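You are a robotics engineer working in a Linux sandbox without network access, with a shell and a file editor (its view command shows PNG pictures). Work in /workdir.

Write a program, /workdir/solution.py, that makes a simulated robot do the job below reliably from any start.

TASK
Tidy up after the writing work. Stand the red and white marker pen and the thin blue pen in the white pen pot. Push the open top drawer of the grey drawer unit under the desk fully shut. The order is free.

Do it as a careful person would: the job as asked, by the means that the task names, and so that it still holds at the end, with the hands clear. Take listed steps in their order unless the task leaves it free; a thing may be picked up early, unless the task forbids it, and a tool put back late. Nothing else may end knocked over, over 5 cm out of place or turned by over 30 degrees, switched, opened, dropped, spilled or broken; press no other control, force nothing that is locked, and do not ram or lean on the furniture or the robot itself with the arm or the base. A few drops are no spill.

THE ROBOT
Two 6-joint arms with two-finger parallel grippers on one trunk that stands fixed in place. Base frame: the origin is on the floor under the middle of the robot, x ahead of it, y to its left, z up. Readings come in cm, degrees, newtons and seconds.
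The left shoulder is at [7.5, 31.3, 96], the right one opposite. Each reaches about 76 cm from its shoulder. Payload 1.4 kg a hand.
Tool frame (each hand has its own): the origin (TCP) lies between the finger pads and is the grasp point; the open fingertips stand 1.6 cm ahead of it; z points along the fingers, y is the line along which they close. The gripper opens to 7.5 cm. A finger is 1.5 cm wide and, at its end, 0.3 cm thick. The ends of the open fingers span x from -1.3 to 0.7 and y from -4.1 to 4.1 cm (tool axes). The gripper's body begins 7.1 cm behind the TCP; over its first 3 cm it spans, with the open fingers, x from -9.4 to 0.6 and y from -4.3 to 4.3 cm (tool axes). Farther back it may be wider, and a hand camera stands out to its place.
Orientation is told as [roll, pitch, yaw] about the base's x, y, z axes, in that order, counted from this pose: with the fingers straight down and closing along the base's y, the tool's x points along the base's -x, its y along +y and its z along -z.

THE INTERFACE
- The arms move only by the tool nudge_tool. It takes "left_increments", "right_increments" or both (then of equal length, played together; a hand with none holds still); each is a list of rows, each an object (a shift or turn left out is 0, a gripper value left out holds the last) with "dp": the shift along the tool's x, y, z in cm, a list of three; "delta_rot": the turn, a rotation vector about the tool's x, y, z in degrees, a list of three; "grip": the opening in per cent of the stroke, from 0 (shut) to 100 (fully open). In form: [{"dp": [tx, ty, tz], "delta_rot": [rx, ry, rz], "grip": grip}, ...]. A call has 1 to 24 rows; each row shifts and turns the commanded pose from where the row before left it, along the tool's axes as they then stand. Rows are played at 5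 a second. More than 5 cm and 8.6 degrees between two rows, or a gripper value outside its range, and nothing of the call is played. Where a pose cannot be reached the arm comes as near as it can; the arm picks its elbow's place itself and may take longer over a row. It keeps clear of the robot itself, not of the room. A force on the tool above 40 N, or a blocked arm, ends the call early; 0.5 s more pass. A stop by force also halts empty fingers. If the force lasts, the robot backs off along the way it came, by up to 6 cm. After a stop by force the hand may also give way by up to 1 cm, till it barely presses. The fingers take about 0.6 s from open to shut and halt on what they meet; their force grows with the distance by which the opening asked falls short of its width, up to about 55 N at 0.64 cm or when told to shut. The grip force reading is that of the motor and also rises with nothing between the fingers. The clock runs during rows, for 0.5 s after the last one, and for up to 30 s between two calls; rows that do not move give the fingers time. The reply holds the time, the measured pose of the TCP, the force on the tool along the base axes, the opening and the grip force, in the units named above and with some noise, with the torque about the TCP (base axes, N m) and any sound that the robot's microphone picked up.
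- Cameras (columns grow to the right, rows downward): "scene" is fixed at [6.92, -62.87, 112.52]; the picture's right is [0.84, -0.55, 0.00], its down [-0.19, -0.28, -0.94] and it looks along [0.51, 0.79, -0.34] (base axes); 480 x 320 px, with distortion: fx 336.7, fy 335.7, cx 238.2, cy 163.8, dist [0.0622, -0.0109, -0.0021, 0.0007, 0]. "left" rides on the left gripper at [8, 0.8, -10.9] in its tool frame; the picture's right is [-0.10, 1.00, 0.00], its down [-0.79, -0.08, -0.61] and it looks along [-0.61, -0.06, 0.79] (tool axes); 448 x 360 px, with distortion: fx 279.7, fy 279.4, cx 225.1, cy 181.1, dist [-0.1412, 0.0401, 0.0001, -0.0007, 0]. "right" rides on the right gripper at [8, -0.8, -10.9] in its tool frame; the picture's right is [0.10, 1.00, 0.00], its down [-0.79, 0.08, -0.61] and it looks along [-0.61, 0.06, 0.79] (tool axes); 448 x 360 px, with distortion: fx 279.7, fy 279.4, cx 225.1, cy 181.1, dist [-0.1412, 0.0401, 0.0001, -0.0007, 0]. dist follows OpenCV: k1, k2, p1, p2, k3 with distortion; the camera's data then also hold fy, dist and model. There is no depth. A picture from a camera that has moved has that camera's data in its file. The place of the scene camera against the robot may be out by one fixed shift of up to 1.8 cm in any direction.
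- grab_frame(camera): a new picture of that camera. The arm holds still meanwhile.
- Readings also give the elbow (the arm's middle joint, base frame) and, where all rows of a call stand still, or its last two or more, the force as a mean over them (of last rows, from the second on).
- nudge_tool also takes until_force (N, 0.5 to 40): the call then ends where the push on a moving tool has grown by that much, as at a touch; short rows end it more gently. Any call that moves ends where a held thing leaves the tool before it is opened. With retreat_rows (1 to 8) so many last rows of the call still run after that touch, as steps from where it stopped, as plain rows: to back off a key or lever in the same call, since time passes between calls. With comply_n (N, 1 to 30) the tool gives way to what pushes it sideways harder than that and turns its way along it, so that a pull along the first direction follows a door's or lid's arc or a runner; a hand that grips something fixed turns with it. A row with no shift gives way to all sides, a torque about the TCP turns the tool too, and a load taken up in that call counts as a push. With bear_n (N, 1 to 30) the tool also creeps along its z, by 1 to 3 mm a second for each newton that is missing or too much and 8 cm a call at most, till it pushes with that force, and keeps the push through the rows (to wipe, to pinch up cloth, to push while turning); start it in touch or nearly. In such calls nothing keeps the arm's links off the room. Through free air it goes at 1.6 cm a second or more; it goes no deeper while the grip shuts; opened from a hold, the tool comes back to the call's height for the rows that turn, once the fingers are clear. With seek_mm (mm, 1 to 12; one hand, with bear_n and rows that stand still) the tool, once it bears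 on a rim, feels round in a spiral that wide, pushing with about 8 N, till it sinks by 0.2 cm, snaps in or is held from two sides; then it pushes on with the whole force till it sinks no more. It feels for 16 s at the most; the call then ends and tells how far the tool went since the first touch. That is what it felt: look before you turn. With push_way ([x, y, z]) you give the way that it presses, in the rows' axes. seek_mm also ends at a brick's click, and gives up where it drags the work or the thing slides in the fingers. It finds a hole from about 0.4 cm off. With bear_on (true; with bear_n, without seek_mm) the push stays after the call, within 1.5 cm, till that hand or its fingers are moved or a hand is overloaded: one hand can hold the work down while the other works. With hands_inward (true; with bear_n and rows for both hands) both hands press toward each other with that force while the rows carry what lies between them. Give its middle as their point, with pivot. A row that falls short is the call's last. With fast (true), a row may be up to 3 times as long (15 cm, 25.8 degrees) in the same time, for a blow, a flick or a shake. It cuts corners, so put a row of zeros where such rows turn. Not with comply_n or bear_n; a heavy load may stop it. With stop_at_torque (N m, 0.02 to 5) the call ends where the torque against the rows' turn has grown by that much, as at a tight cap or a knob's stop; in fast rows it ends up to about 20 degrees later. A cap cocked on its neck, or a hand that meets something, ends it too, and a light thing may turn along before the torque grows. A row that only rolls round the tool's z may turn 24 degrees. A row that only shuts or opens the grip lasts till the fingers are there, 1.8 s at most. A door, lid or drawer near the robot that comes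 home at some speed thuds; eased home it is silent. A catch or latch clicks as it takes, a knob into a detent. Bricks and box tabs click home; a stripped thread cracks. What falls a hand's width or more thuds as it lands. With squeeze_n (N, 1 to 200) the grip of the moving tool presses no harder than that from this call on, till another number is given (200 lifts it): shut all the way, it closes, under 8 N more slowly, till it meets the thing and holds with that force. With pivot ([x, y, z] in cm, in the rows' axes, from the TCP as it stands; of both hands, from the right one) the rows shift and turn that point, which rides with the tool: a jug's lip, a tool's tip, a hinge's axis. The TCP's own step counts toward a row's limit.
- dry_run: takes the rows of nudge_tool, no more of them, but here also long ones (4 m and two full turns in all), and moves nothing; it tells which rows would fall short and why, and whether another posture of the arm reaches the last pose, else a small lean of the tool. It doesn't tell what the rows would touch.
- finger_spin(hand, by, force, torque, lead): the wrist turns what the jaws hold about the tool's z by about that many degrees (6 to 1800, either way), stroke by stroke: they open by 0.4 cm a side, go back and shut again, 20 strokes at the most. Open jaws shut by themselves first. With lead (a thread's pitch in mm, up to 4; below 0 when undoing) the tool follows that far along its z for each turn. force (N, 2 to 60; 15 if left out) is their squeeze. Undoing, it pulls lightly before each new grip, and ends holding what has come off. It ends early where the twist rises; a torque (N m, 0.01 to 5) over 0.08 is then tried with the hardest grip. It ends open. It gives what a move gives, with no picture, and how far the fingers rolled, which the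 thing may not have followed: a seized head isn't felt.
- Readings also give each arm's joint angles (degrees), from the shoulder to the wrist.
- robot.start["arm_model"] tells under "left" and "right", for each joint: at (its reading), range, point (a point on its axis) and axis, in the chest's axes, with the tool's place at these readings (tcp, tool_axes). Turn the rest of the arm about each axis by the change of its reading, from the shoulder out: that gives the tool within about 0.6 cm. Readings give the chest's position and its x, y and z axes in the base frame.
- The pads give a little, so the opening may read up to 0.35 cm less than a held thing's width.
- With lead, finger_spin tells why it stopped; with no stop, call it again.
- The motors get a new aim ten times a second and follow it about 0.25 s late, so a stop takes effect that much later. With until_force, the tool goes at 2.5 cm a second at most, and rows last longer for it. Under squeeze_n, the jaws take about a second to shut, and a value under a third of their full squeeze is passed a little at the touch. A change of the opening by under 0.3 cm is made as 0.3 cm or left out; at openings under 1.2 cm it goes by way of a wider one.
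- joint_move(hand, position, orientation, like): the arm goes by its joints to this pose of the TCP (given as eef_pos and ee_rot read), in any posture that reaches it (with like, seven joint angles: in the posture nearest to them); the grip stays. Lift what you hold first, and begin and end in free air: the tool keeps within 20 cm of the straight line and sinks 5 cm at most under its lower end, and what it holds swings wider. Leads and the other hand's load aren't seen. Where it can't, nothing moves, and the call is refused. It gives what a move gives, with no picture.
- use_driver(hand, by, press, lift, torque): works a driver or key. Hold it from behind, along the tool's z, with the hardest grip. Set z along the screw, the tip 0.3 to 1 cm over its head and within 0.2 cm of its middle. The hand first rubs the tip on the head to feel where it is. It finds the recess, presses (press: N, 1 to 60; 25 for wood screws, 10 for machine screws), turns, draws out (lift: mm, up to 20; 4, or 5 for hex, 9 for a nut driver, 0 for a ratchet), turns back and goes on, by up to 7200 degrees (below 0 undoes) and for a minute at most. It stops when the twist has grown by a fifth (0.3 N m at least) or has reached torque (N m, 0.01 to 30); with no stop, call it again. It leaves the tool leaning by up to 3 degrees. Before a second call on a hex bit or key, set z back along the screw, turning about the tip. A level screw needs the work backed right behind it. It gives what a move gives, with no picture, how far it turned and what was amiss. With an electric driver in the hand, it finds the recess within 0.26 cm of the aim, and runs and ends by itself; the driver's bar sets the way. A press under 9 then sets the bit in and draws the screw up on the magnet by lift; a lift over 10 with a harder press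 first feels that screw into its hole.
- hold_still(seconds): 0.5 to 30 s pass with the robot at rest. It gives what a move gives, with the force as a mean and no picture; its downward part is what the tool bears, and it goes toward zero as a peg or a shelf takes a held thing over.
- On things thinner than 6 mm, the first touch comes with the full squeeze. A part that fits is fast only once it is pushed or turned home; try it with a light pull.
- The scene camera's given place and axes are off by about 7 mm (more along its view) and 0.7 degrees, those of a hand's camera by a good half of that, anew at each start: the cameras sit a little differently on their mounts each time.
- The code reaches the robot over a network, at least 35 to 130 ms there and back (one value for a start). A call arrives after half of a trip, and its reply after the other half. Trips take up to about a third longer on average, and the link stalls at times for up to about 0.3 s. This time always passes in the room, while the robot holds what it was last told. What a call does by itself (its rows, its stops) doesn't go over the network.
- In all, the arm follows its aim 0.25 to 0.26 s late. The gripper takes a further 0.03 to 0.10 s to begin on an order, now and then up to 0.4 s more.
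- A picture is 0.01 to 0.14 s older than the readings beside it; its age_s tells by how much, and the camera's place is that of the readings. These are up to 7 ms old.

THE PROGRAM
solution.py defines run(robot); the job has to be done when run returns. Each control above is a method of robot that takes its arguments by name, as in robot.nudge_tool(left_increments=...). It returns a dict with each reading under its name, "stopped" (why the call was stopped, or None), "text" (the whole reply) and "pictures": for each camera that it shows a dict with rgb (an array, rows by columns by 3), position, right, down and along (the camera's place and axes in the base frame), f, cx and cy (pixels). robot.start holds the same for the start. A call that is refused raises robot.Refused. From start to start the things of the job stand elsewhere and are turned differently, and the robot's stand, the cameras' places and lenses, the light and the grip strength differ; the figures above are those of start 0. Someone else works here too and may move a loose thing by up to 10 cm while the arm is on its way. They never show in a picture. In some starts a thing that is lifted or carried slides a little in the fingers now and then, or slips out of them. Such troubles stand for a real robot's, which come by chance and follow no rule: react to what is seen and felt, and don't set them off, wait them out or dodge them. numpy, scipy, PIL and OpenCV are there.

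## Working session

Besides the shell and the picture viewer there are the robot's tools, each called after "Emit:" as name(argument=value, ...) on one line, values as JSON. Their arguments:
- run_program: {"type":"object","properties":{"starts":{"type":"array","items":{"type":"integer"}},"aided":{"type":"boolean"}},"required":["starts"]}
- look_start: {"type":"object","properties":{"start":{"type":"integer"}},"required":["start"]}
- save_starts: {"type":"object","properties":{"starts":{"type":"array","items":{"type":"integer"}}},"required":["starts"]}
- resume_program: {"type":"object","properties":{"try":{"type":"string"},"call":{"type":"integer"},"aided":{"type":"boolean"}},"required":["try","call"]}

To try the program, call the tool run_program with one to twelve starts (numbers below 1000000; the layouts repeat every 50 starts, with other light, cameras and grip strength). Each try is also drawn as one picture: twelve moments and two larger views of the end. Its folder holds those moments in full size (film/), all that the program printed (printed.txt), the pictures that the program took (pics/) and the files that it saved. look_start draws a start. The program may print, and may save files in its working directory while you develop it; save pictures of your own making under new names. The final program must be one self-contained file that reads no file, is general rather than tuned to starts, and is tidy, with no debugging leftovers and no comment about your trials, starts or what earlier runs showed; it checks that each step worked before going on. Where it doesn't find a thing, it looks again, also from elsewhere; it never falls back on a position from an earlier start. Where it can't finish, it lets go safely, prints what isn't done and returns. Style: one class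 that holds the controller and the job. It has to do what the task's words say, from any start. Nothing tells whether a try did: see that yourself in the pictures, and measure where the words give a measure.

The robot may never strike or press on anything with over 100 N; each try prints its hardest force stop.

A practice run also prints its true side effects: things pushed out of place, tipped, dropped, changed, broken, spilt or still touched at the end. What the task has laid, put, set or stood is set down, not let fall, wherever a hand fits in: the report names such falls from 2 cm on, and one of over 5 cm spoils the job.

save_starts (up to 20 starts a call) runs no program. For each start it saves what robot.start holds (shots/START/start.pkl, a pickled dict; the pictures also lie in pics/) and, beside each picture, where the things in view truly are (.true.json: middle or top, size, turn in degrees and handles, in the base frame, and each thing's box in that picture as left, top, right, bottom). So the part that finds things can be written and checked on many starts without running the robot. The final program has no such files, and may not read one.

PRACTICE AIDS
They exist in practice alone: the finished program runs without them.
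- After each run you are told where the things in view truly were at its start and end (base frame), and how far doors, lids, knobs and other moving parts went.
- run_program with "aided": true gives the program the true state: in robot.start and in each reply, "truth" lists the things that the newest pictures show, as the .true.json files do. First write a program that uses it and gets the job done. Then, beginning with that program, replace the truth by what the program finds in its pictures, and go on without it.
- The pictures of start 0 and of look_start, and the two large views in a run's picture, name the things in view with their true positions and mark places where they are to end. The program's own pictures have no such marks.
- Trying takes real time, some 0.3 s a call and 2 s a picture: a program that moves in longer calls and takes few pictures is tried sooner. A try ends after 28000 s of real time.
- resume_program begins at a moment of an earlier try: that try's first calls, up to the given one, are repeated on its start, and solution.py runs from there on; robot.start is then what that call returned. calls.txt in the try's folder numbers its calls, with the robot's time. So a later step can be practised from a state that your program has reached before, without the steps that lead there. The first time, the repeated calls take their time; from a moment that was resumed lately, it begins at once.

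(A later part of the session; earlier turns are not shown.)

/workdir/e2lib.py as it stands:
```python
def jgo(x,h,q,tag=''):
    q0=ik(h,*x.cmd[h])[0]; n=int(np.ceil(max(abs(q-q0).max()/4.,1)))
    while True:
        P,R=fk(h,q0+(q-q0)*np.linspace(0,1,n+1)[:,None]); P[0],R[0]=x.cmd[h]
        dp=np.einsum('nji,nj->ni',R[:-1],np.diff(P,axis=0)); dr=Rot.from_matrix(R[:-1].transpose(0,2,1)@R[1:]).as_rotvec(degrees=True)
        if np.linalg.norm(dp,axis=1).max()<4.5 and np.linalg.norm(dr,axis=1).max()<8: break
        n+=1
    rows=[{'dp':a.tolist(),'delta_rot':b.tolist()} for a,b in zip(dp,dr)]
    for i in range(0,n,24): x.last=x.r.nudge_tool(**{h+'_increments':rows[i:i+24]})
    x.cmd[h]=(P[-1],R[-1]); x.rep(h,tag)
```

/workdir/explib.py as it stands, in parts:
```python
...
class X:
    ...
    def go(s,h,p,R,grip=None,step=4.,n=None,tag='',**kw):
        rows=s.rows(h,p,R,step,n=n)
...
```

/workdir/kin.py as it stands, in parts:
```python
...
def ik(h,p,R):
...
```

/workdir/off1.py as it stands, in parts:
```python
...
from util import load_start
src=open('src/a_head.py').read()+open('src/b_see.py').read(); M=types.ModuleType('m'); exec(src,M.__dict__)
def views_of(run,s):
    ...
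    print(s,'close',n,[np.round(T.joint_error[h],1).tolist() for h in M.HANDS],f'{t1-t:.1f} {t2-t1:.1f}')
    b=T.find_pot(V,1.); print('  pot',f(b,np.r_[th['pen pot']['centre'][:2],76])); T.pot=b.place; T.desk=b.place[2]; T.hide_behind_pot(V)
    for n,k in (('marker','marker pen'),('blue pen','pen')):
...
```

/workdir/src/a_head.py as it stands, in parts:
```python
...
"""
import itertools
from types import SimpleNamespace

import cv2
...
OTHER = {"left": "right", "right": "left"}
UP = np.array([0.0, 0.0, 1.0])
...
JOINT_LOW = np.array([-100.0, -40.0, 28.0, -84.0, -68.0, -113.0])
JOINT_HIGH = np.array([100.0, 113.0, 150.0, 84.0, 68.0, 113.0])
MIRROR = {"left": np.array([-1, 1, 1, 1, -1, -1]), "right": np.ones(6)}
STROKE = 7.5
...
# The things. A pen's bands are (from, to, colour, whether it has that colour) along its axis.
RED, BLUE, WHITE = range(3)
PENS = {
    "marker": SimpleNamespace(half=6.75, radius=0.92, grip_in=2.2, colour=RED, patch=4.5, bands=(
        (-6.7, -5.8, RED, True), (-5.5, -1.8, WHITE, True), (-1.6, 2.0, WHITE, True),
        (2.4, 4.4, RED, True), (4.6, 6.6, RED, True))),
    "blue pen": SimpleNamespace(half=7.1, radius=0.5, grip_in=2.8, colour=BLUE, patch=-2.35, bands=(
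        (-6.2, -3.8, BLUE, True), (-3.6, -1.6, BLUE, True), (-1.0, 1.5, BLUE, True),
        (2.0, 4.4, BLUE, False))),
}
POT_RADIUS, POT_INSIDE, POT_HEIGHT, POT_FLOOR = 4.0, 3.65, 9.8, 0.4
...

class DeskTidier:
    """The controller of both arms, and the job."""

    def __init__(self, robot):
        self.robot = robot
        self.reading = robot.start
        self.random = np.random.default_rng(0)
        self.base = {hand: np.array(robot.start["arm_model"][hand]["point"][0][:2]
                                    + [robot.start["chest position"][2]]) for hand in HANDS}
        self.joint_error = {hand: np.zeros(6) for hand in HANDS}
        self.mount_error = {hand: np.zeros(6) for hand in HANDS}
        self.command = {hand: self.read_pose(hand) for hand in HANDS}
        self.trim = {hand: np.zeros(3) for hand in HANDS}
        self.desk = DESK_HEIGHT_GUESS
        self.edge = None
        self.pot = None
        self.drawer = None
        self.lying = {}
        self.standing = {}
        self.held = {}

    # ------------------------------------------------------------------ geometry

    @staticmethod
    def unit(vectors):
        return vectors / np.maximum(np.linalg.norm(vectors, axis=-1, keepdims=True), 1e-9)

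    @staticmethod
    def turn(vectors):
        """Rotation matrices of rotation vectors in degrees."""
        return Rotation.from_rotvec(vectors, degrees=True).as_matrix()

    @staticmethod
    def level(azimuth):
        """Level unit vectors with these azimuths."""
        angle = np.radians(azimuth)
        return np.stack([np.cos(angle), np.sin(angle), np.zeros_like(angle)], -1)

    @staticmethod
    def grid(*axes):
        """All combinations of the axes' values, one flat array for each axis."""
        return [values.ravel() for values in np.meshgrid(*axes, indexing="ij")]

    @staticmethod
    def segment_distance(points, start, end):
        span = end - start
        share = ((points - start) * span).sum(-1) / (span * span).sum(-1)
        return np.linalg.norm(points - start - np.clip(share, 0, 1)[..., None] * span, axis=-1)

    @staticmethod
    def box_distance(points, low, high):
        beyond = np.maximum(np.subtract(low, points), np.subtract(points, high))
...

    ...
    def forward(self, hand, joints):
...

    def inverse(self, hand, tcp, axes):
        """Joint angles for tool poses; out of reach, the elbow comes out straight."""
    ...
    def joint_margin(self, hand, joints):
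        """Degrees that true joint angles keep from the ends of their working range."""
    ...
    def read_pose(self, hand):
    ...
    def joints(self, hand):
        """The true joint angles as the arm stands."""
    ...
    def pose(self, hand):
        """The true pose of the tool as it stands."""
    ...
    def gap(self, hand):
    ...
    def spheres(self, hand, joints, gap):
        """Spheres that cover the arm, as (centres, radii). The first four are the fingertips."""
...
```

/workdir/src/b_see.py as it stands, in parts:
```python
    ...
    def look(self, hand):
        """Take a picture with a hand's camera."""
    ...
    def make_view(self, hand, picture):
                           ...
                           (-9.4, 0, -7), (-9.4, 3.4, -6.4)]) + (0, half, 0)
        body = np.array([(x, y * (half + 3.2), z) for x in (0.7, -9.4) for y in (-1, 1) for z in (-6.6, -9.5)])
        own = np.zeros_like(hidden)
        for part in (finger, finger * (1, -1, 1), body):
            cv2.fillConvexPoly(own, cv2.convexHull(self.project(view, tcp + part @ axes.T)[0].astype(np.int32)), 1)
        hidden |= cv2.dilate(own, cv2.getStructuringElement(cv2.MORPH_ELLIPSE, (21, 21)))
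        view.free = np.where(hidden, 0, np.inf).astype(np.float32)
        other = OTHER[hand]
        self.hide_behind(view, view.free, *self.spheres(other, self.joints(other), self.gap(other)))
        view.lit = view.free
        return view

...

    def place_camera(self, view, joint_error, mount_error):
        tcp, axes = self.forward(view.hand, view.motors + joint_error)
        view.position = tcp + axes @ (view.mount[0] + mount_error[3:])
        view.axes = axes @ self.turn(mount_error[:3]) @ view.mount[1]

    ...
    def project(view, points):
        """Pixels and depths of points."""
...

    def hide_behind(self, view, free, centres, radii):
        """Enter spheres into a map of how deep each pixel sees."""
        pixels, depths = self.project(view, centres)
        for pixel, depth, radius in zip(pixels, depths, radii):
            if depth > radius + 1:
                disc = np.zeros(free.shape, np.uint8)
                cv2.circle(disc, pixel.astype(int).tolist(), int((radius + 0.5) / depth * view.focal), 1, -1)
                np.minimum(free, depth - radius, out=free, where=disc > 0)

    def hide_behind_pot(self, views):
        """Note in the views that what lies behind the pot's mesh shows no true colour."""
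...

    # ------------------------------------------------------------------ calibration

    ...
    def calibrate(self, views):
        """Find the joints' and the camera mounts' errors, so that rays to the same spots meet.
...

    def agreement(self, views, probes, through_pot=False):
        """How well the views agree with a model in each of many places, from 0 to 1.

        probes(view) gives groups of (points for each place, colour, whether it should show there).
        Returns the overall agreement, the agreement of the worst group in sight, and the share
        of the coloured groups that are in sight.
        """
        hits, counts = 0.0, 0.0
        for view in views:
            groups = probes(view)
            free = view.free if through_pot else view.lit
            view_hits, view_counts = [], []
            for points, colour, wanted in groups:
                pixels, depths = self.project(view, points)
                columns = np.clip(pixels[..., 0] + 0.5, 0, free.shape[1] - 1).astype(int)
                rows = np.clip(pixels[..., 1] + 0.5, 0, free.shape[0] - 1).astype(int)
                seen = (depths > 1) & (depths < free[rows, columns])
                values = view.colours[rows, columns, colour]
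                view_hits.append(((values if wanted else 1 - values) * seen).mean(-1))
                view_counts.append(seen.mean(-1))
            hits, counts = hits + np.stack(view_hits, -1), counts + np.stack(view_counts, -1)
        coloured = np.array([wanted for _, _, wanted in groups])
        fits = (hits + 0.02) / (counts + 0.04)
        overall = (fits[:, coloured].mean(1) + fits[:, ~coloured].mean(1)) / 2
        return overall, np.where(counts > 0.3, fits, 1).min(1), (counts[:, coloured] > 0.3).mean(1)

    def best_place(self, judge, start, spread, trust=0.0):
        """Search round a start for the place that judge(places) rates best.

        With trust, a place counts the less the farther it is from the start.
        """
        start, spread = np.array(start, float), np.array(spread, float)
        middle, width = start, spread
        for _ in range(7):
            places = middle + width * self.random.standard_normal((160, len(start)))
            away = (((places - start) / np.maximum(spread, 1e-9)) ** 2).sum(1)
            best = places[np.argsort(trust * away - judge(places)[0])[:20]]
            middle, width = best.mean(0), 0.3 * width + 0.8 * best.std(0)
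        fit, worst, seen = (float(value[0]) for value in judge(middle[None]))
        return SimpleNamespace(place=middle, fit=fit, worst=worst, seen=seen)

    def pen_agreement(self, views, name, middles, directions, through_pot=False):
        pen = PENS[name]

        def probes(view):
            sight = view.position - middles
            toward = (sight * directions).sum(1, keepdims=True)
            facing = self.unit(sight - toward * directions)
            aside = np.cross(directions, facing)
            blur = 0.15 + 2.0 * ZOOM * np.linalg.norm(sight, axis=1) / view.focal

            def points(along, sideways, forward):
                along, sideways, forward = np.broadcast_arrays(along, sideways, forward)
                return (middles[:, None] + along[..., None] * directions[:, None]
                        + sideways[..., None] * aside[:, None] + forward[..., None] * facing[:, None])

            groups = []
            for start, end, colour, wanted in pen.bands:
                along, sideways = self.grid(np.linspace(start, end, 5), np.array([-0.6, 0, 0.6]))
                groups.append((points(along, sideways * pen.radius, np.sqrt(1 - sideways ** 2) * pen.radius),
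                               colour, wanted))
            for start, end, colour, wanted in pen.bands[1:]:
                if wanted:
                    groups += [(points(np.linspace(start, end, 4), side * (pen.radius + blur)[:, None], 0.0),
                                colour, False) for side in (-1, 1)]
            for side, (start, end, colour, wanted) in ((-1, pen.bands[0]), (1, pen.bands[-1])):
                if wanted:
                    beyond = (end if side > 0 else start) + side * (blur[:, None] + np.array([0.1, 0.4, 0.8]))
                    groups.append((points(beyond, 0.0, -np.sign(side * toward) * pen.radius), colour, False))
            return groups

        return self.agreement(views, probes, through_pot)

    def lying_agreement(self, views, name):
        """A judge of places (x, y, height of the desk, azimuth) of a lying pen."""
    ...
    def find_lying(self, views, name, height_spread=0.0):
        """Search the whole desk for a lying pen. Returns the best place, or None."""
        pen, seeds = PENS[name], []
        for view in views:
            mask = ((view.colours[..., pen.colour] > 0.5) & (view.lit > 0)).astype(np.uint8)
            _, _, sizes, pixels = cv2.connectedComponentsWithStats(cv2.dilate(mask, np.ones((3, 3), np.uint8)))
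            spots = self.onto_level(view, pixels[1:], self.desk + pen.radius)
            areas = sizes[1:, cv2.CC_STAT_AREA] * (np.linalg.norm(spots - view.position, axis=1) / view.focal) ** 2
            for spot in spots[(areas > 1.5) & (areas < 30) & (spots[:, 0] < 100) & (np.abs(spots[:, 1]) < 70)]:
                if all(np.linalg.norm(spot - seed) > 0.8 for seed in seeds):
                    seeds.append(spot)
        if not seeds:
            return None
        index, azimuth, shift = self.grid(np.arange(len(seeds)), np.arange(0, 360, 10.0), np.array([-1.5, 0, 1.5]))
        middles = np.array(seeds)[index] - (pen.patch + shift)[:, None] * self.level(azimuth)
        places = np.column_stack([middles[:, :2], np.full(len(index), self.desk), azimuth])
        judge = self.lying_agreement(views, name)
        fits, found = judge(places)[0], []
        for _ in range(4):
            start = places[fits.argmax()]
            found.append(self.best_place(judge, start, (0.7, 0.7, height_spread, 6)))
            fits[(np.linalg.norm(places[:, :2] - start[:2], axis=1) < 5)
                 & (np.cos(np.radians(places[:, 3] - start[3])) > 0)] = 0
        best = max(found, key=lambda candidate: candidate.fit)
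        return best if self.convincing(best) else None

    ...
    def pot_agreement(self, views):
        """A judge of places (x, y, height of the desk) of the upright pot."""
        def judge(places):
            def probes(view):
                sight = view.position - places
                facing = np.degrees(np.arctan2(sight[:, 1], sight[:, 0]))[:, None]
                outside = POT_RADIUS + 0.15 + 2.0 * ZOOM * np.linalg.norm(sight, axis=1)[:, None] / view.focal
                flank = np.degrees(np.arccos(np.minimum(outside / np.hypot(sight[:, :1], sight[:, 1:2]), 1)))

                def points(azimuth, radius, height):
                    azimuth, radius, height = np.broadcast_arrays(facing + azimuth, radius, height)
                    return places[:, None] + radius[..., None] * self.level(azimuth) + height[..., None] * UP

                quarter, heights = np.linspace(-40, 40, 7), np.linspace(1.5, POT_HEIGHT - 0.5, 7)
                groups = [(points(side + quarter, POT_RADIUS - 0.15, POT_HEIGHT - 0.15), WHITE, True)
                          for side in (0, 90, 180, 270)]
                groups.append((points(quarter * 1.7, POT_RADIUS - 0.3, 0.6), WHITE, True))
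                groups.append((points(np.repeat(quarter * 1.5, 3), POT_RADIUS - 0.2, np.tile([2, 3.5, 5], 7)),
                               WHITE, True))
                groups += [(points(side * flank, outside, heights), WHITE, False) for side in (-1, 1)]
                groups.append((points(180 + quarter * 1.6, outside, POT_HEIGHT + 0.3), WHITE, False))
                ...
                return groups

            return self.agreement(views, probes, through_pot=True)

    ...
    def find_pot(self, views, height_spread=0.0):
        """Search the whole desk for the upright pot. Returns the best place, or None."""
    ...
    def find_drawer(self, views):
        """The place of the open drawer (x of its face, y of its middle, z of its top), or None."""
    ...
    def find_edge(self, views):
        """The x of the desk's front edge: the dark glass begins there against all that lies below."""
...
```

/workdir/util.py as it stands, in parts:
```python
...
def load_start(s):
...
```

View /workdir/v/pens.png

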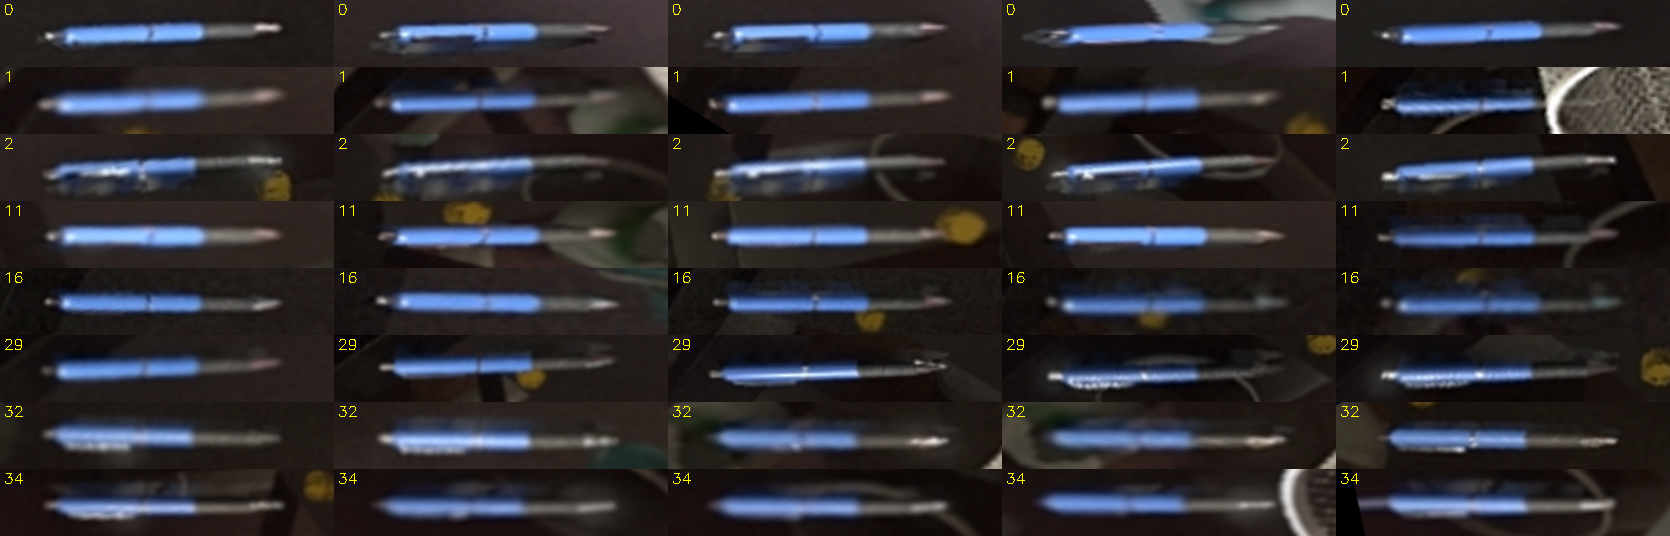

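View /workdir/v/markers.png

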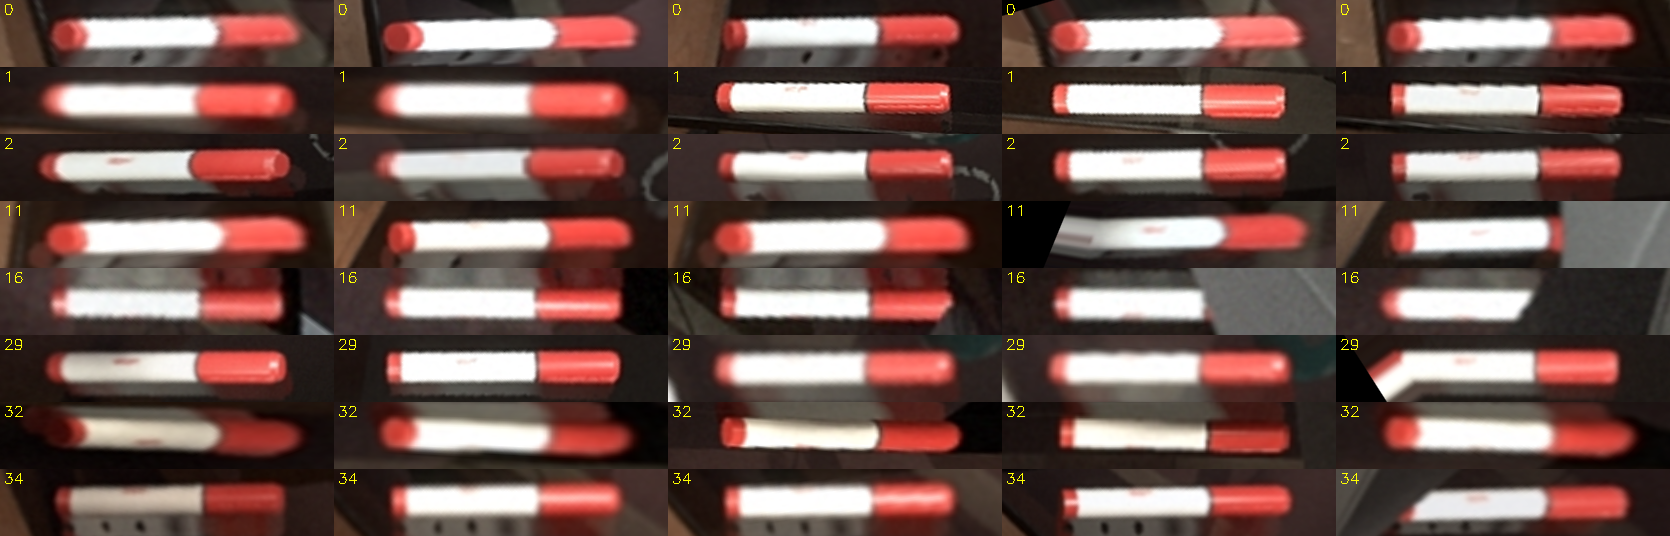

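```bash
cd /workdir && ls runs runs/004_start5 | head -40; head -c 1500 runs/005_start0/calls.txt; echo; grep -rhi "short" runs/*/printed.txt | head -5 | cut -c1-600; python3 - <<'EOF'
import pickle,numpy as np
from kin import *
np.set_printoptions(precision=1,suppress=True,linewidth=200)
MIR=np.array([-1,1,1,1,-1,-1])
S=np.array([[30,0,100,80,0,30],[48,31,73,77,-39,59],[22,16,69,68,7,79],[27,49,40,71,22,-16],[18,-7,106,51,26,10],[44,-5,91,61,-24,-11]],float)
for s in (0,1,2,11,16):
    L=pickle.load(open(f'runs/005_start{s}/log.pkl','rb'))
    print(s)
    for k,(tag,c,r,last) in enumerate(L[:12]):
        if k%6==0 or k>6: continue
        R=Rot.from_euler('xyz',last[c+'_ee_rot'],degrees=True).as_matrix()@np.diag([-1.,1,-1])
        q=ik(c,np.array(last[c+'_eef_pos']),R)[0]; m=MIR if c=='left' else 1
        print('  ',c,'dq',(S[k%6]-S[k%6-1])*m,'err',q-S[k%6]*m)
print(L[3][3]['text'])
EOF
```

```text
runs:
003_start5
004_start13
004_start5
005_start0
005_start1
005_start11
005_start16
005_start2
005_start29
005_start32
005_start34

runs/004_start5:
calls.txt
film
film.png
log.pkl
pics
printed.txt
solution.py
1 2.2 s nudge_tool
2 2.3 s grab_frame
3 4.9 s nudge_tool
4 5.0 s grab_frame
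5 8.0 s nudge_tool
6 8.1 s grab_frame
7 13.8 s nudge_tool
8 13.9 s grab_frame
9 17.9 s nudge_tool
10 18.0 s grab_frame
11 21.2 s nudge_tool
12 21.3 s grab_frame
13 24.1 s nudge_tool
14 28.3 s nudge_tool
15 28.4 s grab_frame
16 31.1 s nudge_tool
17 31.2 s grab_frame
18 34.2 s nudge_tool
19 34.3 s grab_frame
20 39.7 s nudge_tool
21 39.8 s grab_frame
22 43.9 s nudge_tool
23 44.2 s grab_frame
24 47.7 s nudge_tool
25 47.8 s grab_frame
26 50.6 s nudge_tool
27 50.6 s grab_frame
28 50.8 s dry_run

right hand would fall short: row 3 (row 3: joint 4 at its end (1 is at the shoulder); short by 13.9 cm and 0.0 degrees; no clear posture reaches the last pose from here)
0
   right dq [ 18.  31. -27.  -3. -39.  29.] err [-0.3 -0.7  0.4  0.1  0.4 -0. ]
   right dq [-26. -15.  -4.  -9.  46.  20.] err [ 0.1  0.6  0.6  0.5 -0.3 -0.4]
   right dq [  5.  33. -29.   3.  15. -95.] err [-0.3 -0.5  0.2  0.1 -0.6  0.4]
   right dq [ -9. -56.  66. -20.   4.  26.] err [ 0.2  0.7 -0.3  0.1 -0.3 -0.4]
   right dq [ 26.   2. -15.  10. -50. -21.] err [-0.3 -0.1  0.3 -0.2  0.4  0.4]
1
   right dq [ 18.  31. -27.  -3. -39.  29.] err [-0.  -0.3  0.2  0.2  0.3 -0.1]
   right dq [-26. -15.  -4.  -9.  46.  20.] err [ 0.2  1.2 -0.3  0.6 -0.5 -0.3]
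   right dq [  5.  33. -29.   3.  15. -95.] err [-0.2 -0.7  0.8 -0.2 -0.4  0.4]
   right dq [ -9. -56.  66. -20.   4.  26.] err [ 0.3  0.6 -0.4  0.1 -0.4 -0.2]
   right dq [ 26.   2. -15.  10. -50. -21.] err [-0.1 -0.6  0.6 -0.3  0.5  0.1]
2
   right dq [ 18.  31. -27.  -3. -39.  29.] err [-0.4 -0.6  0.7 -0.2  0.5 -0.3]
   right dq [-26. -15.  -4.  -9.  46.  20.] err [ 0.3  0.7  0.4  0.1 -0.5 -0.1]
   right dq [  5.  33. -29.   3.  15. -95.] err [-0.1 -0.2 -0.5  0.4 -0.5  0.2]
   right dq [ -9. -56.  66. -20.   4.  26.] err [ 0.4  0.5 -0.5  0.6 -0.3 -0.3]
   right dq [ 26.   2. -15.  10. -50. -21.] err [-0.2 -0.4  0.6 -0.4  0.4  0.2]
11
   right dq [ 18.  31. -27.  -3. -39.  29.] err [-0.3 -0.4  0.2  0.4  0.4 -0.1]
   right dq [-26. -15.  -4.  -9.  46.  20.] err [ 0.3  0.3  0.3  0.2 -0.6 -0.2]
   right dq [  5.  33. -29.   3.  15. -95.] err [-0.2 -0.8  0.3 -0.1 -0.4  0.1]
   right dq [ -9. -56.  66. -20.   4.  26.] err [ 0.   0.5 -0.4  0.4 -0.4 -0.4]
   right dq [ 26.   2. -15.  10. -50. -21.] err [-0.2 -0.3  0.6 -0.4  0.3  0.4]
16
   right dq [ 18.  31. -27.  -3. -39.  29.] err [-0.2 -0.8  1.1 -0.1  0.7 -0.4]
   right dq [-26. -15.  -4.  -9.  46.  20.] err [ 0.3  0.8  0.1  0.5 -0.3 -0.2]
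   right dq [  5.  33. -29.   3.  15. -95.] err [-0.3 -0.4 -0.2 -0.1 -0.3  0.1]
   right dq [ -9. -56.  66. -20.   4.  26.] err [ 0.4  0.3  0.2 -0.2 -0.6 -0. ]
   right dq [ 26.   2. -15.  10. -50. -21.] err [-0.4  0.   0.3 -0.2  0.6  0.2]
clock: 13.5
left_eef_pos: [30.53, 55.73, 88.81]
left_ee_rot: [0.8, -0.3, 0.2]
left_contact_force: [-0.5, 0.6, -0.4]
left_torque: [0.0, 0.03, -0.02]
left_finger_gap: 7.51
left_gripper_force: 0.1
left_joint angles: [-41.5, 27.2, 0.0, 91.8, 60.3, 90.4, -41.3]
left_elbow: [16.5, 39.29, 119.5]
right_eef_pos: [48.75, -2.87, 96.81]
right_ee_rot: [15.2, -25.7, 43.1]
right_contact_force: [0.6, 0.7, 0.5]
right_torque: [-0.04, 0.02, -0.04]
right_finger_gap: 7.51
right_gripper_force: 0.0
right_joint angles: [26.7, 48.7, 0.0, 39.8, 70.9, 68.3, -15.9]
right_elbow: [25.51, -20.2, 113.41]
right joints allow a turn about the tool's z of: [140.0, -100.0]
chest position: [0.01, -0.0, 96.0]
chest axes: [[1.0, 0.0, 0.0], [0.0, 1.0, 0.0], [0.0, 0.0, 1.0]]
```

```bash
cd /workdir && python3 - <<'EOF'
import re
a=open('src/a_head.py').read(); b=open('src/b_see.py').read()
a=a.replace("RED, BLUE, WHITE = range(3)","RED, BLUE, WHITE, GLEAM, PALE = range(5)")
a=a.replace("(-5.5, -1.8, WHITE, True), (-1.6, 2.0, WHITE, True)","(-5.5, -1.8, GLEAM, True), (-1.6, 1.8, GLEAM, True)")
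a=a.replace("(-6.7, -5.8, RED, True)","(-6.7, -6.0, RED, True)").replace("(2.4, 4.4, RED, True)","(2.3, 4.4, RED, True)")
open('src/a_head.py','w').write(a)

b=b.replace("        view.lit = view.free\n        return view","        return view")
i=b.index("    @staticmethod\n    def colour_maps"); j=b.index("    def place_camera")
b=b[:i]+'''    @staticmethod
    def colour_maps(rgb):
        """How red, blue, white, gleaming white and paler than its surroundings each pixel is, from 0 to 1."""
        red, green, blue = np.moveaxis(cv2.GaussianBlur(rgb.astype(np.float32), (0, 0), 0.8), -1, 0)
        most, least = np.maximum(np.maximum(red, green), blue), np.minimum(np.minimum(red, green), blue)
        patch = np.ones((35, 35), np.uint8)

        def ramp(values, low, high):
            return np.clip((values - low) / (high - low), 0, 1)

        def unmirrored(share):
            """The glass shows a dimmer twin beside each thing."""
            return share * ramp(most / (cv2.dilate(most * (share > 0.5), patch) + 1), 0.48, 0.66)

        white = ramp(least, 55, 115) * ramp((most - least) / (most + 1), 0.36, 0.22)
        return np.stack([unmirrored(ramp((red - np.maximum(green, blue)) / (red + 40), 0.28, 0.44)),
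                         unmirrored(ramp((blue - np.maximum(green, red)) / (blue + 40), 0.10, 0.24)),
                         white, unmirrored(white),
                         ramp(cv2.morphologyEx(most, cv2.MORPH_TOPHAT, patch), 15, 45)], -1)

'''+b[j:]
i=b.index("    def hide_behind(self"); j=b.index("    # ------------------------------------------------------------------ calibration")
b=b[:i]+'''    def behind_pot(self, eye, points):
        """Which points the pot's wall hides from an eye."""
        start, rays = eye - self.pot, points - eye
        square = (rays[..., :2] ** 2).sum(-1) + 1e-9
        nearest = -(rays[..., :2] @ start[:2]) / square
        chord = nearest ** 2 - (start[:2] @ start[:2] - POT_RADIUS ** 2) / square
        shares = nearest + np.multiply.outer((-1, 1), np.sqrt(np.maximum(chord, 0)))
        return (chord > 0) & ((shares > 0) & (shares < 1) & (start[2] + shares * rays[..., 2] < POT_HEIGHT + 0.2)).any(0)

'''+b[j:]
b=b.replace('''        self.hide_behind(view, view.free, *self.spheres(other, self.joints(other), self.gap(other)))
''','''        centres, radii = self.spheres(other, self.joints(other), self.gap(other))
        for pixel, depth, radius in zip(*self.project(view, centres), radii):
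            if depth > radius + 1:
                disc = np.zeros_like(hidden)
                cv2.circle(disc, pixel.astype(int).tolist(), int((radius + 0.5) / depth * view.focal), 1, -1)
                np.minimum(view.free, depth - radius, out=view.free, where=disc > 0)
''')
i=b.index("    def agreement(self"); j=b.index("    def best_place")
b=b[:i]+'''    def sample(self, view, points, colours, of_pen):
        """The colour values at points, and which of the points the view can see."""
        pixels, depths = self.project(view, points)
        columns = np.clip(pixels[..., 0] + 0.5, 0, view.free.shape[1] - 1).astype(int)
        rows = np.clip(pixels[..., 1] + 0.5, 0, view.free.shape[0] - 1).astype(int)
        seen = (depths > 1) & (depths < view.free[rows, columns])
        if of_pen and self.pot is not None:
            seen &= ~self.behind_pot(view.position, points)
        return view.colours[rows, columns, colours], seen

    def agreement(self, views, probes, of_pen=False):
        """How well the views agree with a model in each of many places, from 0 to 1.

        probes(view) gives groups of (points for each place, colour, whether it should show there).
        Returns the overall agreement, the agreement of the worst group in sight, and the share
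        of the coloured groups that are in sight.
        """
        hits, counts = 0.0, 0.0
        for view in views:
            points, colours, wanted = zip(*probes(view))
            sizes, wanted = np.array([group.shape[1] for group in points]), np.array(wanted)
            values, seen = self.sample(view, np.concatenate(points, 1), np.repeat(colours, sizes), of_pen)
            right = np.where(np.repeat(wanted, sizes), values, 1 - values) * seen
            hits = hits + np.add.reduceat(right, np.cumsum(sizes) - sizes, 1) / sizes
            counts = counts + np.add.reduceat(seen.astype(float), np.cumsum(sizes) - sizes, 1) / sizes
        fits = (hits + 0.02) / (counts + 0.04)
        overall = (fits[:, wanted].mean(1) + fits[:, ~wanted].mean(1)) / 2
        return overall, np.where(counts > 0.3, fits, 1).min(1), (counts[:, wanted] > 0.3).mean(1)

'''+b[j:]
b=b.replace("def pen_agreement(self, views, name, middles, directions, through_pot=False):","def pen_agreement(self, views, name, middles, directions):")
b=b.replace("return self.agreement(views, probes, through_pot)","return self.agreement(views, probes, of_pen=True)")
b=b.replace("return self.agreement(views, probes, through_pot=True)","return self.agreement(views, probes)")
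b=b.replace("(view.lit > 0)","(view.free > 0)")
open('src/b_see.py','w').write(b)
EOF
python3 - <<'EOF'
import os; os.chdir('/workdir')
a=open('src/a_head.py').read()
a=a.replace("""(2.0, 4.4, BLUE, False))),""","""(2.0, 3.6, BLUE, False), (2.2, 6.4, PALE, True))),""")
open('src/a_head.py','w').write(a)
o=open('off1.py').read().replace("; T.hide_behind_pot(V)","")
open('off1.py','w').write(o)
b=open('src/b_see.py').read()
old=b[b.index("            for start, end, colour, wanted in pen.bands[1:]:"):b.index("            return groups\n\n        return self.agreement(views, probes, of_pen=True)")]
new='''            for start, end, colour, wanted in pen.bands[1:]:
                if wanted and colour != PALE:
                    groups += [(points(np.linspace(start, end, 4), side * (pen.radius + blur)[:, None], 0.0),
                                colour, False) for side in (-1, 1)]
            for side, (start, end, colour, _) in ((-1, pen.bands[0]), (1, pen.bands[-1])):
                if colour != PALE:
                    beyond = (end if side > 0 else start) + side * (blur[:, None] + np.array([0.1, 0.4, 0.8]))
                    groups.append((points(beyond, 0.0, -np.sign(side * toward) * pen.radius), colour, False))
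'''
b=b.replace(old,new)
open('src/b_see.py','w').write(b)
EOF
cd /workdir && python3 off1.py
```

```text
0 close 1068 [[0.9, 0.7, -0.8, 2.0, 0.1, -1.5], [1.6, 0.7, -1.5, -0.5, -1.7, -4.6]] 1.2 2.9
  pot err [-0.3  0.7 -0.1] fit 0.98 worst 0.90 seen 1.0
   marker err [-1.1  0.6  0.2  1.1] fit 0.95 worst 0.80 seen 1.0
   blue pen err [-0.1  1.   0.2  0.6] fit 0.90 worst 0.71 seen 1.0
   drawer err [0.5 0.7 0.1] fit 0.82 worst 0.37 seen 1.0 edge 44.0 3.5s
1 close 632 [[-0.0, 0.5, -1.9, -1.3, -0.2, 0.0], [-0.4, 0.6, -0.6, -1.7, 0.3, -4.5]] 0.9 2.1
  pot err [ 0.7 -0.5  0.1] fit 0.97 worst 0.91 seen 1.0
   marker err [ 1.2 -0.3 -0.   1. ] fit 0.94 worst 0.59 seen 1.0
   blue pen err [ 0.8 -0.4  0.2  0. ] fit 0.88 worst 0.68 seen 1.0
   drawer err [ 1.2 -0.3  0.4] fit 0.84 worst 0.14 seen 1.0 edge 45.0 3.2s
2 close 1374 [[0.3, 1.0, -1.1, 1.2, -0.1, -4.9], [-0.5, 0.5, -0.4, 0.6, 1.9, -1.4]] 1.2 2.1
  pot err [-0.8  0.  -0.4] fit 0.98 worst 0.91 seen 1.0
   marker err [-0.3  0.1 -0.1  1. ] fit 0.95 worst 0.60 seen 1.0
   blue pen err [-0.3  0.  -0.1 -0.7] fit 0.80 worst 0.46 seen 1.0
   drawer err [0.1 0.3 0.3] fit 0.90 worst 0.18 seen 1.0 edge 43.8 3.4s
11 close 1036 [[-0.6, 0.5, -0.4, 1.2, 1.0, -1.5], [-0.8, 0.7, 0.2, 2.4, 0.9, -1.4]] 1.0 2.2
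  pot err [-0.7 -0.4 -0.3] fit 0.95 worst 0.80 seen 1.0
   marker err [-0.9 -0.2 -0.1 -2.1] fit 0.97 worst 0.84 seen 1.0
   blue pen err [-0.9 -0.4 -0.1 -1. ] fit 0.93 worst 0.79 seen 1.0
   drawer err [-0.3 -0.3 -0.4] fit 0.82 worst 0.33 seen 1.0 edge 43.6 3.2s
16 close 1153 [[-0.3, 0.9, -0.6, 1.3, -1.5, -4.1], [-0.5, 0.5, -0.1, 3.4, -2.1, 0.3]] 0.9 2.6
  pot err [-1.  -1.5 -0.3] fit 0.95 worst 0.87 seen 1.0
   marker err [-0.4 -1.1 -0.3 -2.8] fit 0.90 worst 0.44 seen 1.0
   blue pen err [-1.2 -1.3  0.2 -1. ] fit 0.91 worst 0.63 seen 1.0
   drawer err [-0.7 -0.8  0.4] fit 0.89 worst 0.24 seen 1.0 edge 43.2 3.3s
29 close 708 [[-1.5, 0.5, -0.7, 1.3, 1.3, -1.3], [-1.3, 1.0, 1.1, 2.6, -0.1, -0.2]] 0.7 2.2
  pot err [-0.8 -0.9 -0.3] fit 0.96 worst 0.90 seen 1.0
   marker err [-0.7 -1.  -0.6 -0.9] fit 0.91 worst 0.59 seen 1.0
   blue pen err [-1.6 -0.7  0.1 -1.3] fit 0.81 worst 0.59 seen 1.0
   drawer err [-0.6 -0.5 -0.5] fit 0.81 worst 0.40 seen 1.0 edge 43.2 4.1s
32 close 1027 [[-0.5, 0.2, -0.9, -0.8, 0.2, -5.8], [-1.7, 0.4, -0.9, 2.6, 1.7, 0.1]] 0.8 1.7
  pot err [-0.1 -0.9  0.5] fit 0.98 worst 0.95 seen 1.0
   marker err [ 0.5 -1.1  0.6 -2.6] fit 0.94 worst 0.75 seen 1.0
   blue pen err [-0.4 -0.8  0.6 -1.4] fit 0.88 worst 0.74 seen 1.0
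   drawer err [ 0.6 -0.7  0.7] fit 0.90 worst 0.10 seen 1.0 edge 44.2 2.9s
34 close 1056 [[0.8, 0.3, -0.8, 0.8, 0.1, 0.8], [-0.4, 0.6, -1.3, -1.3, 2.4, 5.3]] 0.7 2.0
  pot err [0.3 0.5 0.4] fit 0.99 worst 0.96 seen 1.0
   marker err [0.3 0.5 0.3 0.1] fit 0.92 worst 0.59 seen 1.0
   blue pen err [0.7 0.7 0.5 0.4] fit 0.88 worst 0.71 seen 1.0
   drawer err [1.3 0.2 0.8] fit 0.89 worst 0.07 seen 1.0 edge 44.6 2.9s
```

```bash
cd /workdir && python3 - <<'EOF'
a=open('src/a_head.py').read()
i=a.index("PLATE = "); j=a.index("class DeskTidier")
a=a[:i]+'''FINGERTIP = np.array([-0.15, 0.0, 1.6])
TIP_SPHERES, FINGER_SPHERES = 6, 16
CAMERA_PLACE, CAMERA_AIM = np.array([8.0, 0.0, -10.9]), np.array([-0.36, 0.0, 0.933])
ZOOM, BORDER = 1.5, 30
ROBOT_BOXES = (((-10, -45, 82), (16.5, 45, 89.5)), ((-20, -16, 0), (10, 16, 130)))

# Poses of the right arm that look down at the drawer and over the desk; the left arm mirrors them.
DRAWER_VIEW = (30, 0, 100, 80, 0, 30)
DESK_VIEWS = ((48, 31, 73, 77, -39, 59), (22, 16, 69, 68, 7, 79), (27, 49, 40, 71, 22, -16),
              (18, -7, 106, 51, 26, 10), (44, -5, 91, 61, -24, -11))
REST = (0, 0, 100, 60, 0, 0)

# The things. A pen's bands are (from, to, colour, whether it has that colour) along its axis.
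RED, BLUE, WHITE, GLEAM, PALE = range(5)
PENS = {
    "marker": SimpleNamespace(half=6.75, radius=0.92, grip_in=2.2, bank=25, colour=RED, patch=4.5, bands=(
        (-6.7, -6.0, RED, True), (-5.5, -1.8, GLEAM, True), (-1.6, 1.8, GLEAM, True),
        (2.3, 4.4, RED, True), (4.6, 6.6, RED, True))),
    "blue pen": SimpleNamespace(half=7.1, radius=0.5, grip_in=2.9, bank=15, colour=BLUE, patch=-2.35, bands=(
        (-6.2, -3.8, BLUE, True), (-3.6, -1.6, BLUE, True), (-1.0, 1.5, BLUE, True),
        (2.0, 3.6, BLUE, False), (2.2, 6.4, PALE, True))),
}
POT_RADIUS, POT_INSIDE, POT_HEIGHT, POT_FLOOR = 4.0, 3.65, 9.8, 0.4
FRONT_HALF_WIDTH, FRONT_HEIGHT, FRONT_THICKNESS, BOX_HALF_WIDTH = 21.0, 13.0, 1.8, 17.5
HANDLE_HALF_WIDTH, HANDLE_DEPTH, LONGEST_PUSH = 8.5, 4.0, 33.0
DESK_HEIGHT_GUESS, DESK_THICKNESS, CLEAR_DEPTH, CLUTTER_HEIGHT = 76.0, 5.5, 31.0, 25.0

# A hold is (side of the hand on which the pen's free end lies, tilt of the fingers toward that end).
HOLDS = ((1, -10), (1, 0), (1, 10), (1, 20), (1, 30), (-1, 10), (-1, 25), (-1, 35), (-1, 40), (-1, 45))
HOVER, OPENING, SQUEEZE, PUSH = 11.5, 2.8, 25, 15
RELAY_COST = 6.0


'''+a[j:]
a=a.replace('''        self.trim = {hand: np.zeros(3) for hand in HANDS}
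''','''        self.aim = {hand: self.joints(hand) for hand in HANDS}
        self.trim = {hand: np.zeros(6) for hand in HANDS}
''').replace("        self.held = {}\n","        self.held = None\n")
open('src/a_head.py','w').write(a)
b=open('src/b_see.py').read()
b=b.replace('''    @staticmethod
    def convincing(''','''    def standing_axes(self, name, places):
        """Middles and directions of a pen in the pot at places (x, y of its foot, azimuth at the rim, way up)."""
        pen = PENS[name]
        room = POT_INSIDE - pen.radius
        feet = places[:, :2] / np.maximum(np.linalg.norm(places[:, :2], axis=1, keepdims=True) / room, 1)
        feet = np.column_stack([feet, np.full(len(places), POT_FLOOR + 0.4 * pen.radius)])
        upward = self.unit(room * self.level(places[:, 2]) + POT_HEIGHT * UP - feet)
        return self.pot + feet + pen.half * upward, upward * places[:, 3:]

    def find_standing(self, views, name):
        """Search the pot for a pen that leans on its rim. Returns the best place, or None."""
        def judge(places):
            return self.pen_agreement(views, name, *self.standing_axes(name, places))

        rim, foot, way = self.grid(np.arange(0, 360, 10.0), np.arange(100, 261, 20.0), np.array([-1.0, 1.0]))
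        places = np.column_stack([(POT_INSIDE - PENS[name].radius) * self.level(rim + foot)[:, :2], rim, way])
        fits = judge(places)[0]
        best = max((self.best_place(judge, places[(fits * (way == up)).argmax()], (0.6, 0.6, 8, 0)) for up in (-1, 1)),
                   key=lambda candidate: candidate.fit)
        return best if best.fit > 0.6 + 0.08 * best.seen and best.seen >= 0.4 else None

    def measure_held(self, view):
        """See how the held pen sits in the fingers, and note it. Returns whether it was seen."""
        held, half = self.held, PENS[self.held.name].half
        tcp, axes = self.pose(held.hand)
        length = held.tip @ held.way - FINGERTIP @ held.way

        def shifted(places):
            slide, across, swing = places.T
            ways = self.turn(np.outer(swing, (0, 1, 0))) @ held.way
            pivots = held.tip - length * held.way + np.outer(across, np.cross((0, 1, 0), held.way))
            return pivots + (length + slide)[:, None] * ways, ways

        def judge(places):
            tips, ways = shifted(places)
            return self.pen_agreement([view], held.name, tcp + (tips - half * ways) @ axes.T, -held.end * ways @ axes.T)

        found = self.best_place(judge, (0, 0, 0), (1.0, 0.6, 7), trust=0.004)
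        if not self.convincing(found):
            places = np.column_stack(self.grid(np.arange(-6, 3, 1.0), np.arange(-1, 1.1, 0.5), np.arange(-90, 91, 4.0)))
            found = self.best_place(judge, places[judge(places)[0].argmax()], (0.7, 0.4, 3))
        if self.convincing(found):
            held.tip, held.way = (values[0] for values in shifted(found.place[None]))
        return self.convincing(found)

    def track_pot(self, views):
        """Bring the pot's place up to date; it is forgotten if the views show that it has gone."""
        found = self.best_place(self.pot_agreement(views), self.pot, (0.8, 0.8, 0), trust=0.004)
        if found.seen < 0.6:
            return
        if not self.convincing(found):
            found = self.find_pot(views)
        shift = None if found is None else found.place - self.pot
        self.standing = {name: (middle + shift, direction) for name, (middle, direction) in self.standing.items()
                         if found}
        self.pot = found and found.place

    def track_lying(self, views, name):
        """Bring a lying pen's place up to date; it is forgotten if the views do not show it."""
        start = np.array([*self.lying[name][:2], self.desk, self.lying[name][3]])
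        for chosen in (views[:1], views):
            found = self.best_place(self.lying_agreement(chosen, name), start, (0.8, 0.8, 0, 6), trust=0.004)
            if not self.convincing(found):
                found = self.find_lying(chosen, name)
            if found:
                self.lying[name] = found.place
                return
        del self.lying[name]

    @staticmethod
    def convincing(''')
open('src/b_see.py','w').write(b)
EOF
cat > src/c_plan.py <<'EOF'

    # ------------------------------------------------------------------ planning

    def pen_axes(self):
        """Middle and direction of each pen that lies on the desk or stands in the pot."""
        lying = {name: (place[:3] + PENS[name].radius * UP, self.level(place[3])) for name, place in self.lying.items()}
        return {**lying, **self.standing}

    def drawer_distance(self, points):
        local = points - self.drawer
        return np.minimum(self.box_distance(local, (0, -FRONT_HALF_WIDTH, -60), (100, FRONT_HALF_WIDTH, 0)),
                          self.box_distance(local, (-HANDLE_DEPTH, -HANDLE_HALF_WIDTH, -7), (0, HANDLE_HALF_WIDTH, -4)))

    def obstacles(self, points):
        """Distances of points from everything that is known of the room, by name."""
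        room = {"robot": np.minimum(*(self.box_distance(points, *box) for box in ROBOT_BOXES)),
                "desk": self.box_distance(points, (self.edge, -200, self.desk - DESK_THICKNESS), (200, 200, self.desk)),
                "clutter": self.box_distance(points, (self.edge + CLEAR_DEPTH, -200, self.desk),
                                             (200, 200, self.desk + CLUTTER_HEIGHT))}
        if self.drawer is not None:
            room["drawer"] = self.drawer_distance(points)
        if self.pot is not None:
            local = points - self.pot
            beyond = np.stack([np.hypot(local[..., 0], local[..., 1]) - POT_RADIUS, local[..., 2] - POT_HEIGHT])
            room["pot"] = np.hypot(*np.maximum(beyond, 0)) + np.minimum(beyond.max(0), 0)
        for name, (middle, direction) in self.pen_axes().items():
            reach = (PENS[name].half - PENS[name].radius) * direction
            room[name] = self.segment_distance(points, middle - reach, middle + reach) - PENS[name].radius
        return room

    def arm_distance(self, hand, points, postures):
        """Distances of points from an arm in any of these postures."""
        centres, radii = self.spheres(hand, np.atleast_2d(postures), STROKE / 2)
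        coarse = np.r_[FINGER_SPHERES - 10, FINGER_SPHERES + 7, FINGER_SPHERES + 13, len(radii) - 12:len(radii)]
        centres, radii = centres[:, coarse].reshape(-1, 3), np.tile(np.maximum(radii[coarse], 3.5), len(centres))
        squares = (points ** 2).sum(-1)[..., None] - 2 * points @ centres.T + (centres ** 2).sum(1)
        return (np.sqrt(np.maximum(squares, 0)) - radii).min(-1)

    def pen_spheres(self, hand, joints, held):
        """Centres of spheres along the free part of a held pen."""
        tcp, axes = self.forward(hand, joints)
        along = np.linspace(0.5, 2 * PENS[held.name].half - 0.5, 7)[:, None]
        return tcp[..., None, :] + (held.tip - along * held.way) @ np.swapaxes(axes, -1, -2)

    def clearance(self, hand, joints, gap, without=(), on_desk=False):
        """The least distance of the arm from the room in each posture; on_desk lets the fingers touch the desk."""
        centres, radii = self.spheres(hand, joints, gap)
        room = self.obstacles(centres)
        if on_desk:
            room["desk"][..., :FINGER_SPHERES] = np.inf
        return np.min([(distances - radii).min(-1) for name, distances in room.items() if name not in without], 0)

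    @staticmethod
    def lacking(value, wanted, least):
        """The cost of a value that falls short of what is wanted; below the least it is endless."""
        return np.where(value < least, np.inf, (np.maximum(wanted - value, 0) / (wanted - least)) ** 2)

    def rate(self, hand, joints, clearance_cost):
        """Costs of rows of postures, by their reach and by clearance_cost(the rows that are in reach)."""
        cost = self.lacking(self.joint_margin(hand, joints).min(1), 4, 0)
        reached = np.isfinite(cost)
        if reached.any():
            cost[reached] += clearance_cost(joints[reached])
        return cost

    def plan_path(self, hand, goal):
        """A clear way to these joint angles, as waypoints, or None."""
        start, other = self.joints(hand), OTHER[hand]
        held = self.held if self.held and self.held.hand == hand else None

        def room_along(joints):
            centres, radii = self.spheres(hand, joints, self.gap(hand))
            room = np.minimum(self.clearance(hand, joints, self.gap(hand)),
                              (self.arm_distance(other, centres, self.joints(other)) - radii).min(-1) - 1)
            if held:
                centres = self.pen_spheres(hand, joints, held)
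                around = self.obstacles(centres)
                around["arm"] = self.arm_distance(other, centres, self.joints(other))
                around["edge"] = centres[..., 3:4, 0] - self.edge + 1
                room = np.min([room] + [values.min(-1) - 0.9 for values in around.values()], 0)
            return room

        ends = np.minimum(room_along(np.array([start, goal])), 3.0) - 0.3
        shares, best = np.linspace(0, 1, 14)[:, None], None
        for count, scatter in ((1, 0), (150, 10), (250, 18), (400, 25), (400, 25)):
            noise = self.random.normal(0, scatter, (count, 1, 6)) + self.random.normal(0, scatter / 2, (count, 2, 6))
            noise *= self.random.uniform(0.2, 1, (count, 1, 1))
            steps = np.sort(self.random.uniform(0, 1, (count, 2, 1)), 1) if scatter else np.array([[[1 / 3], [2 / 3]]])
            vias = np.clip(start + steps * (goal - start) + noise, JOINT_LOW + self.joint_error[hand],
                           JOINT_HIGH + self.joint_error[hand])
            corners = np.concatenate([np.tile(start, (count, 1, 1)), vias, np.tile(goal, (count, 1, 1))], 1)
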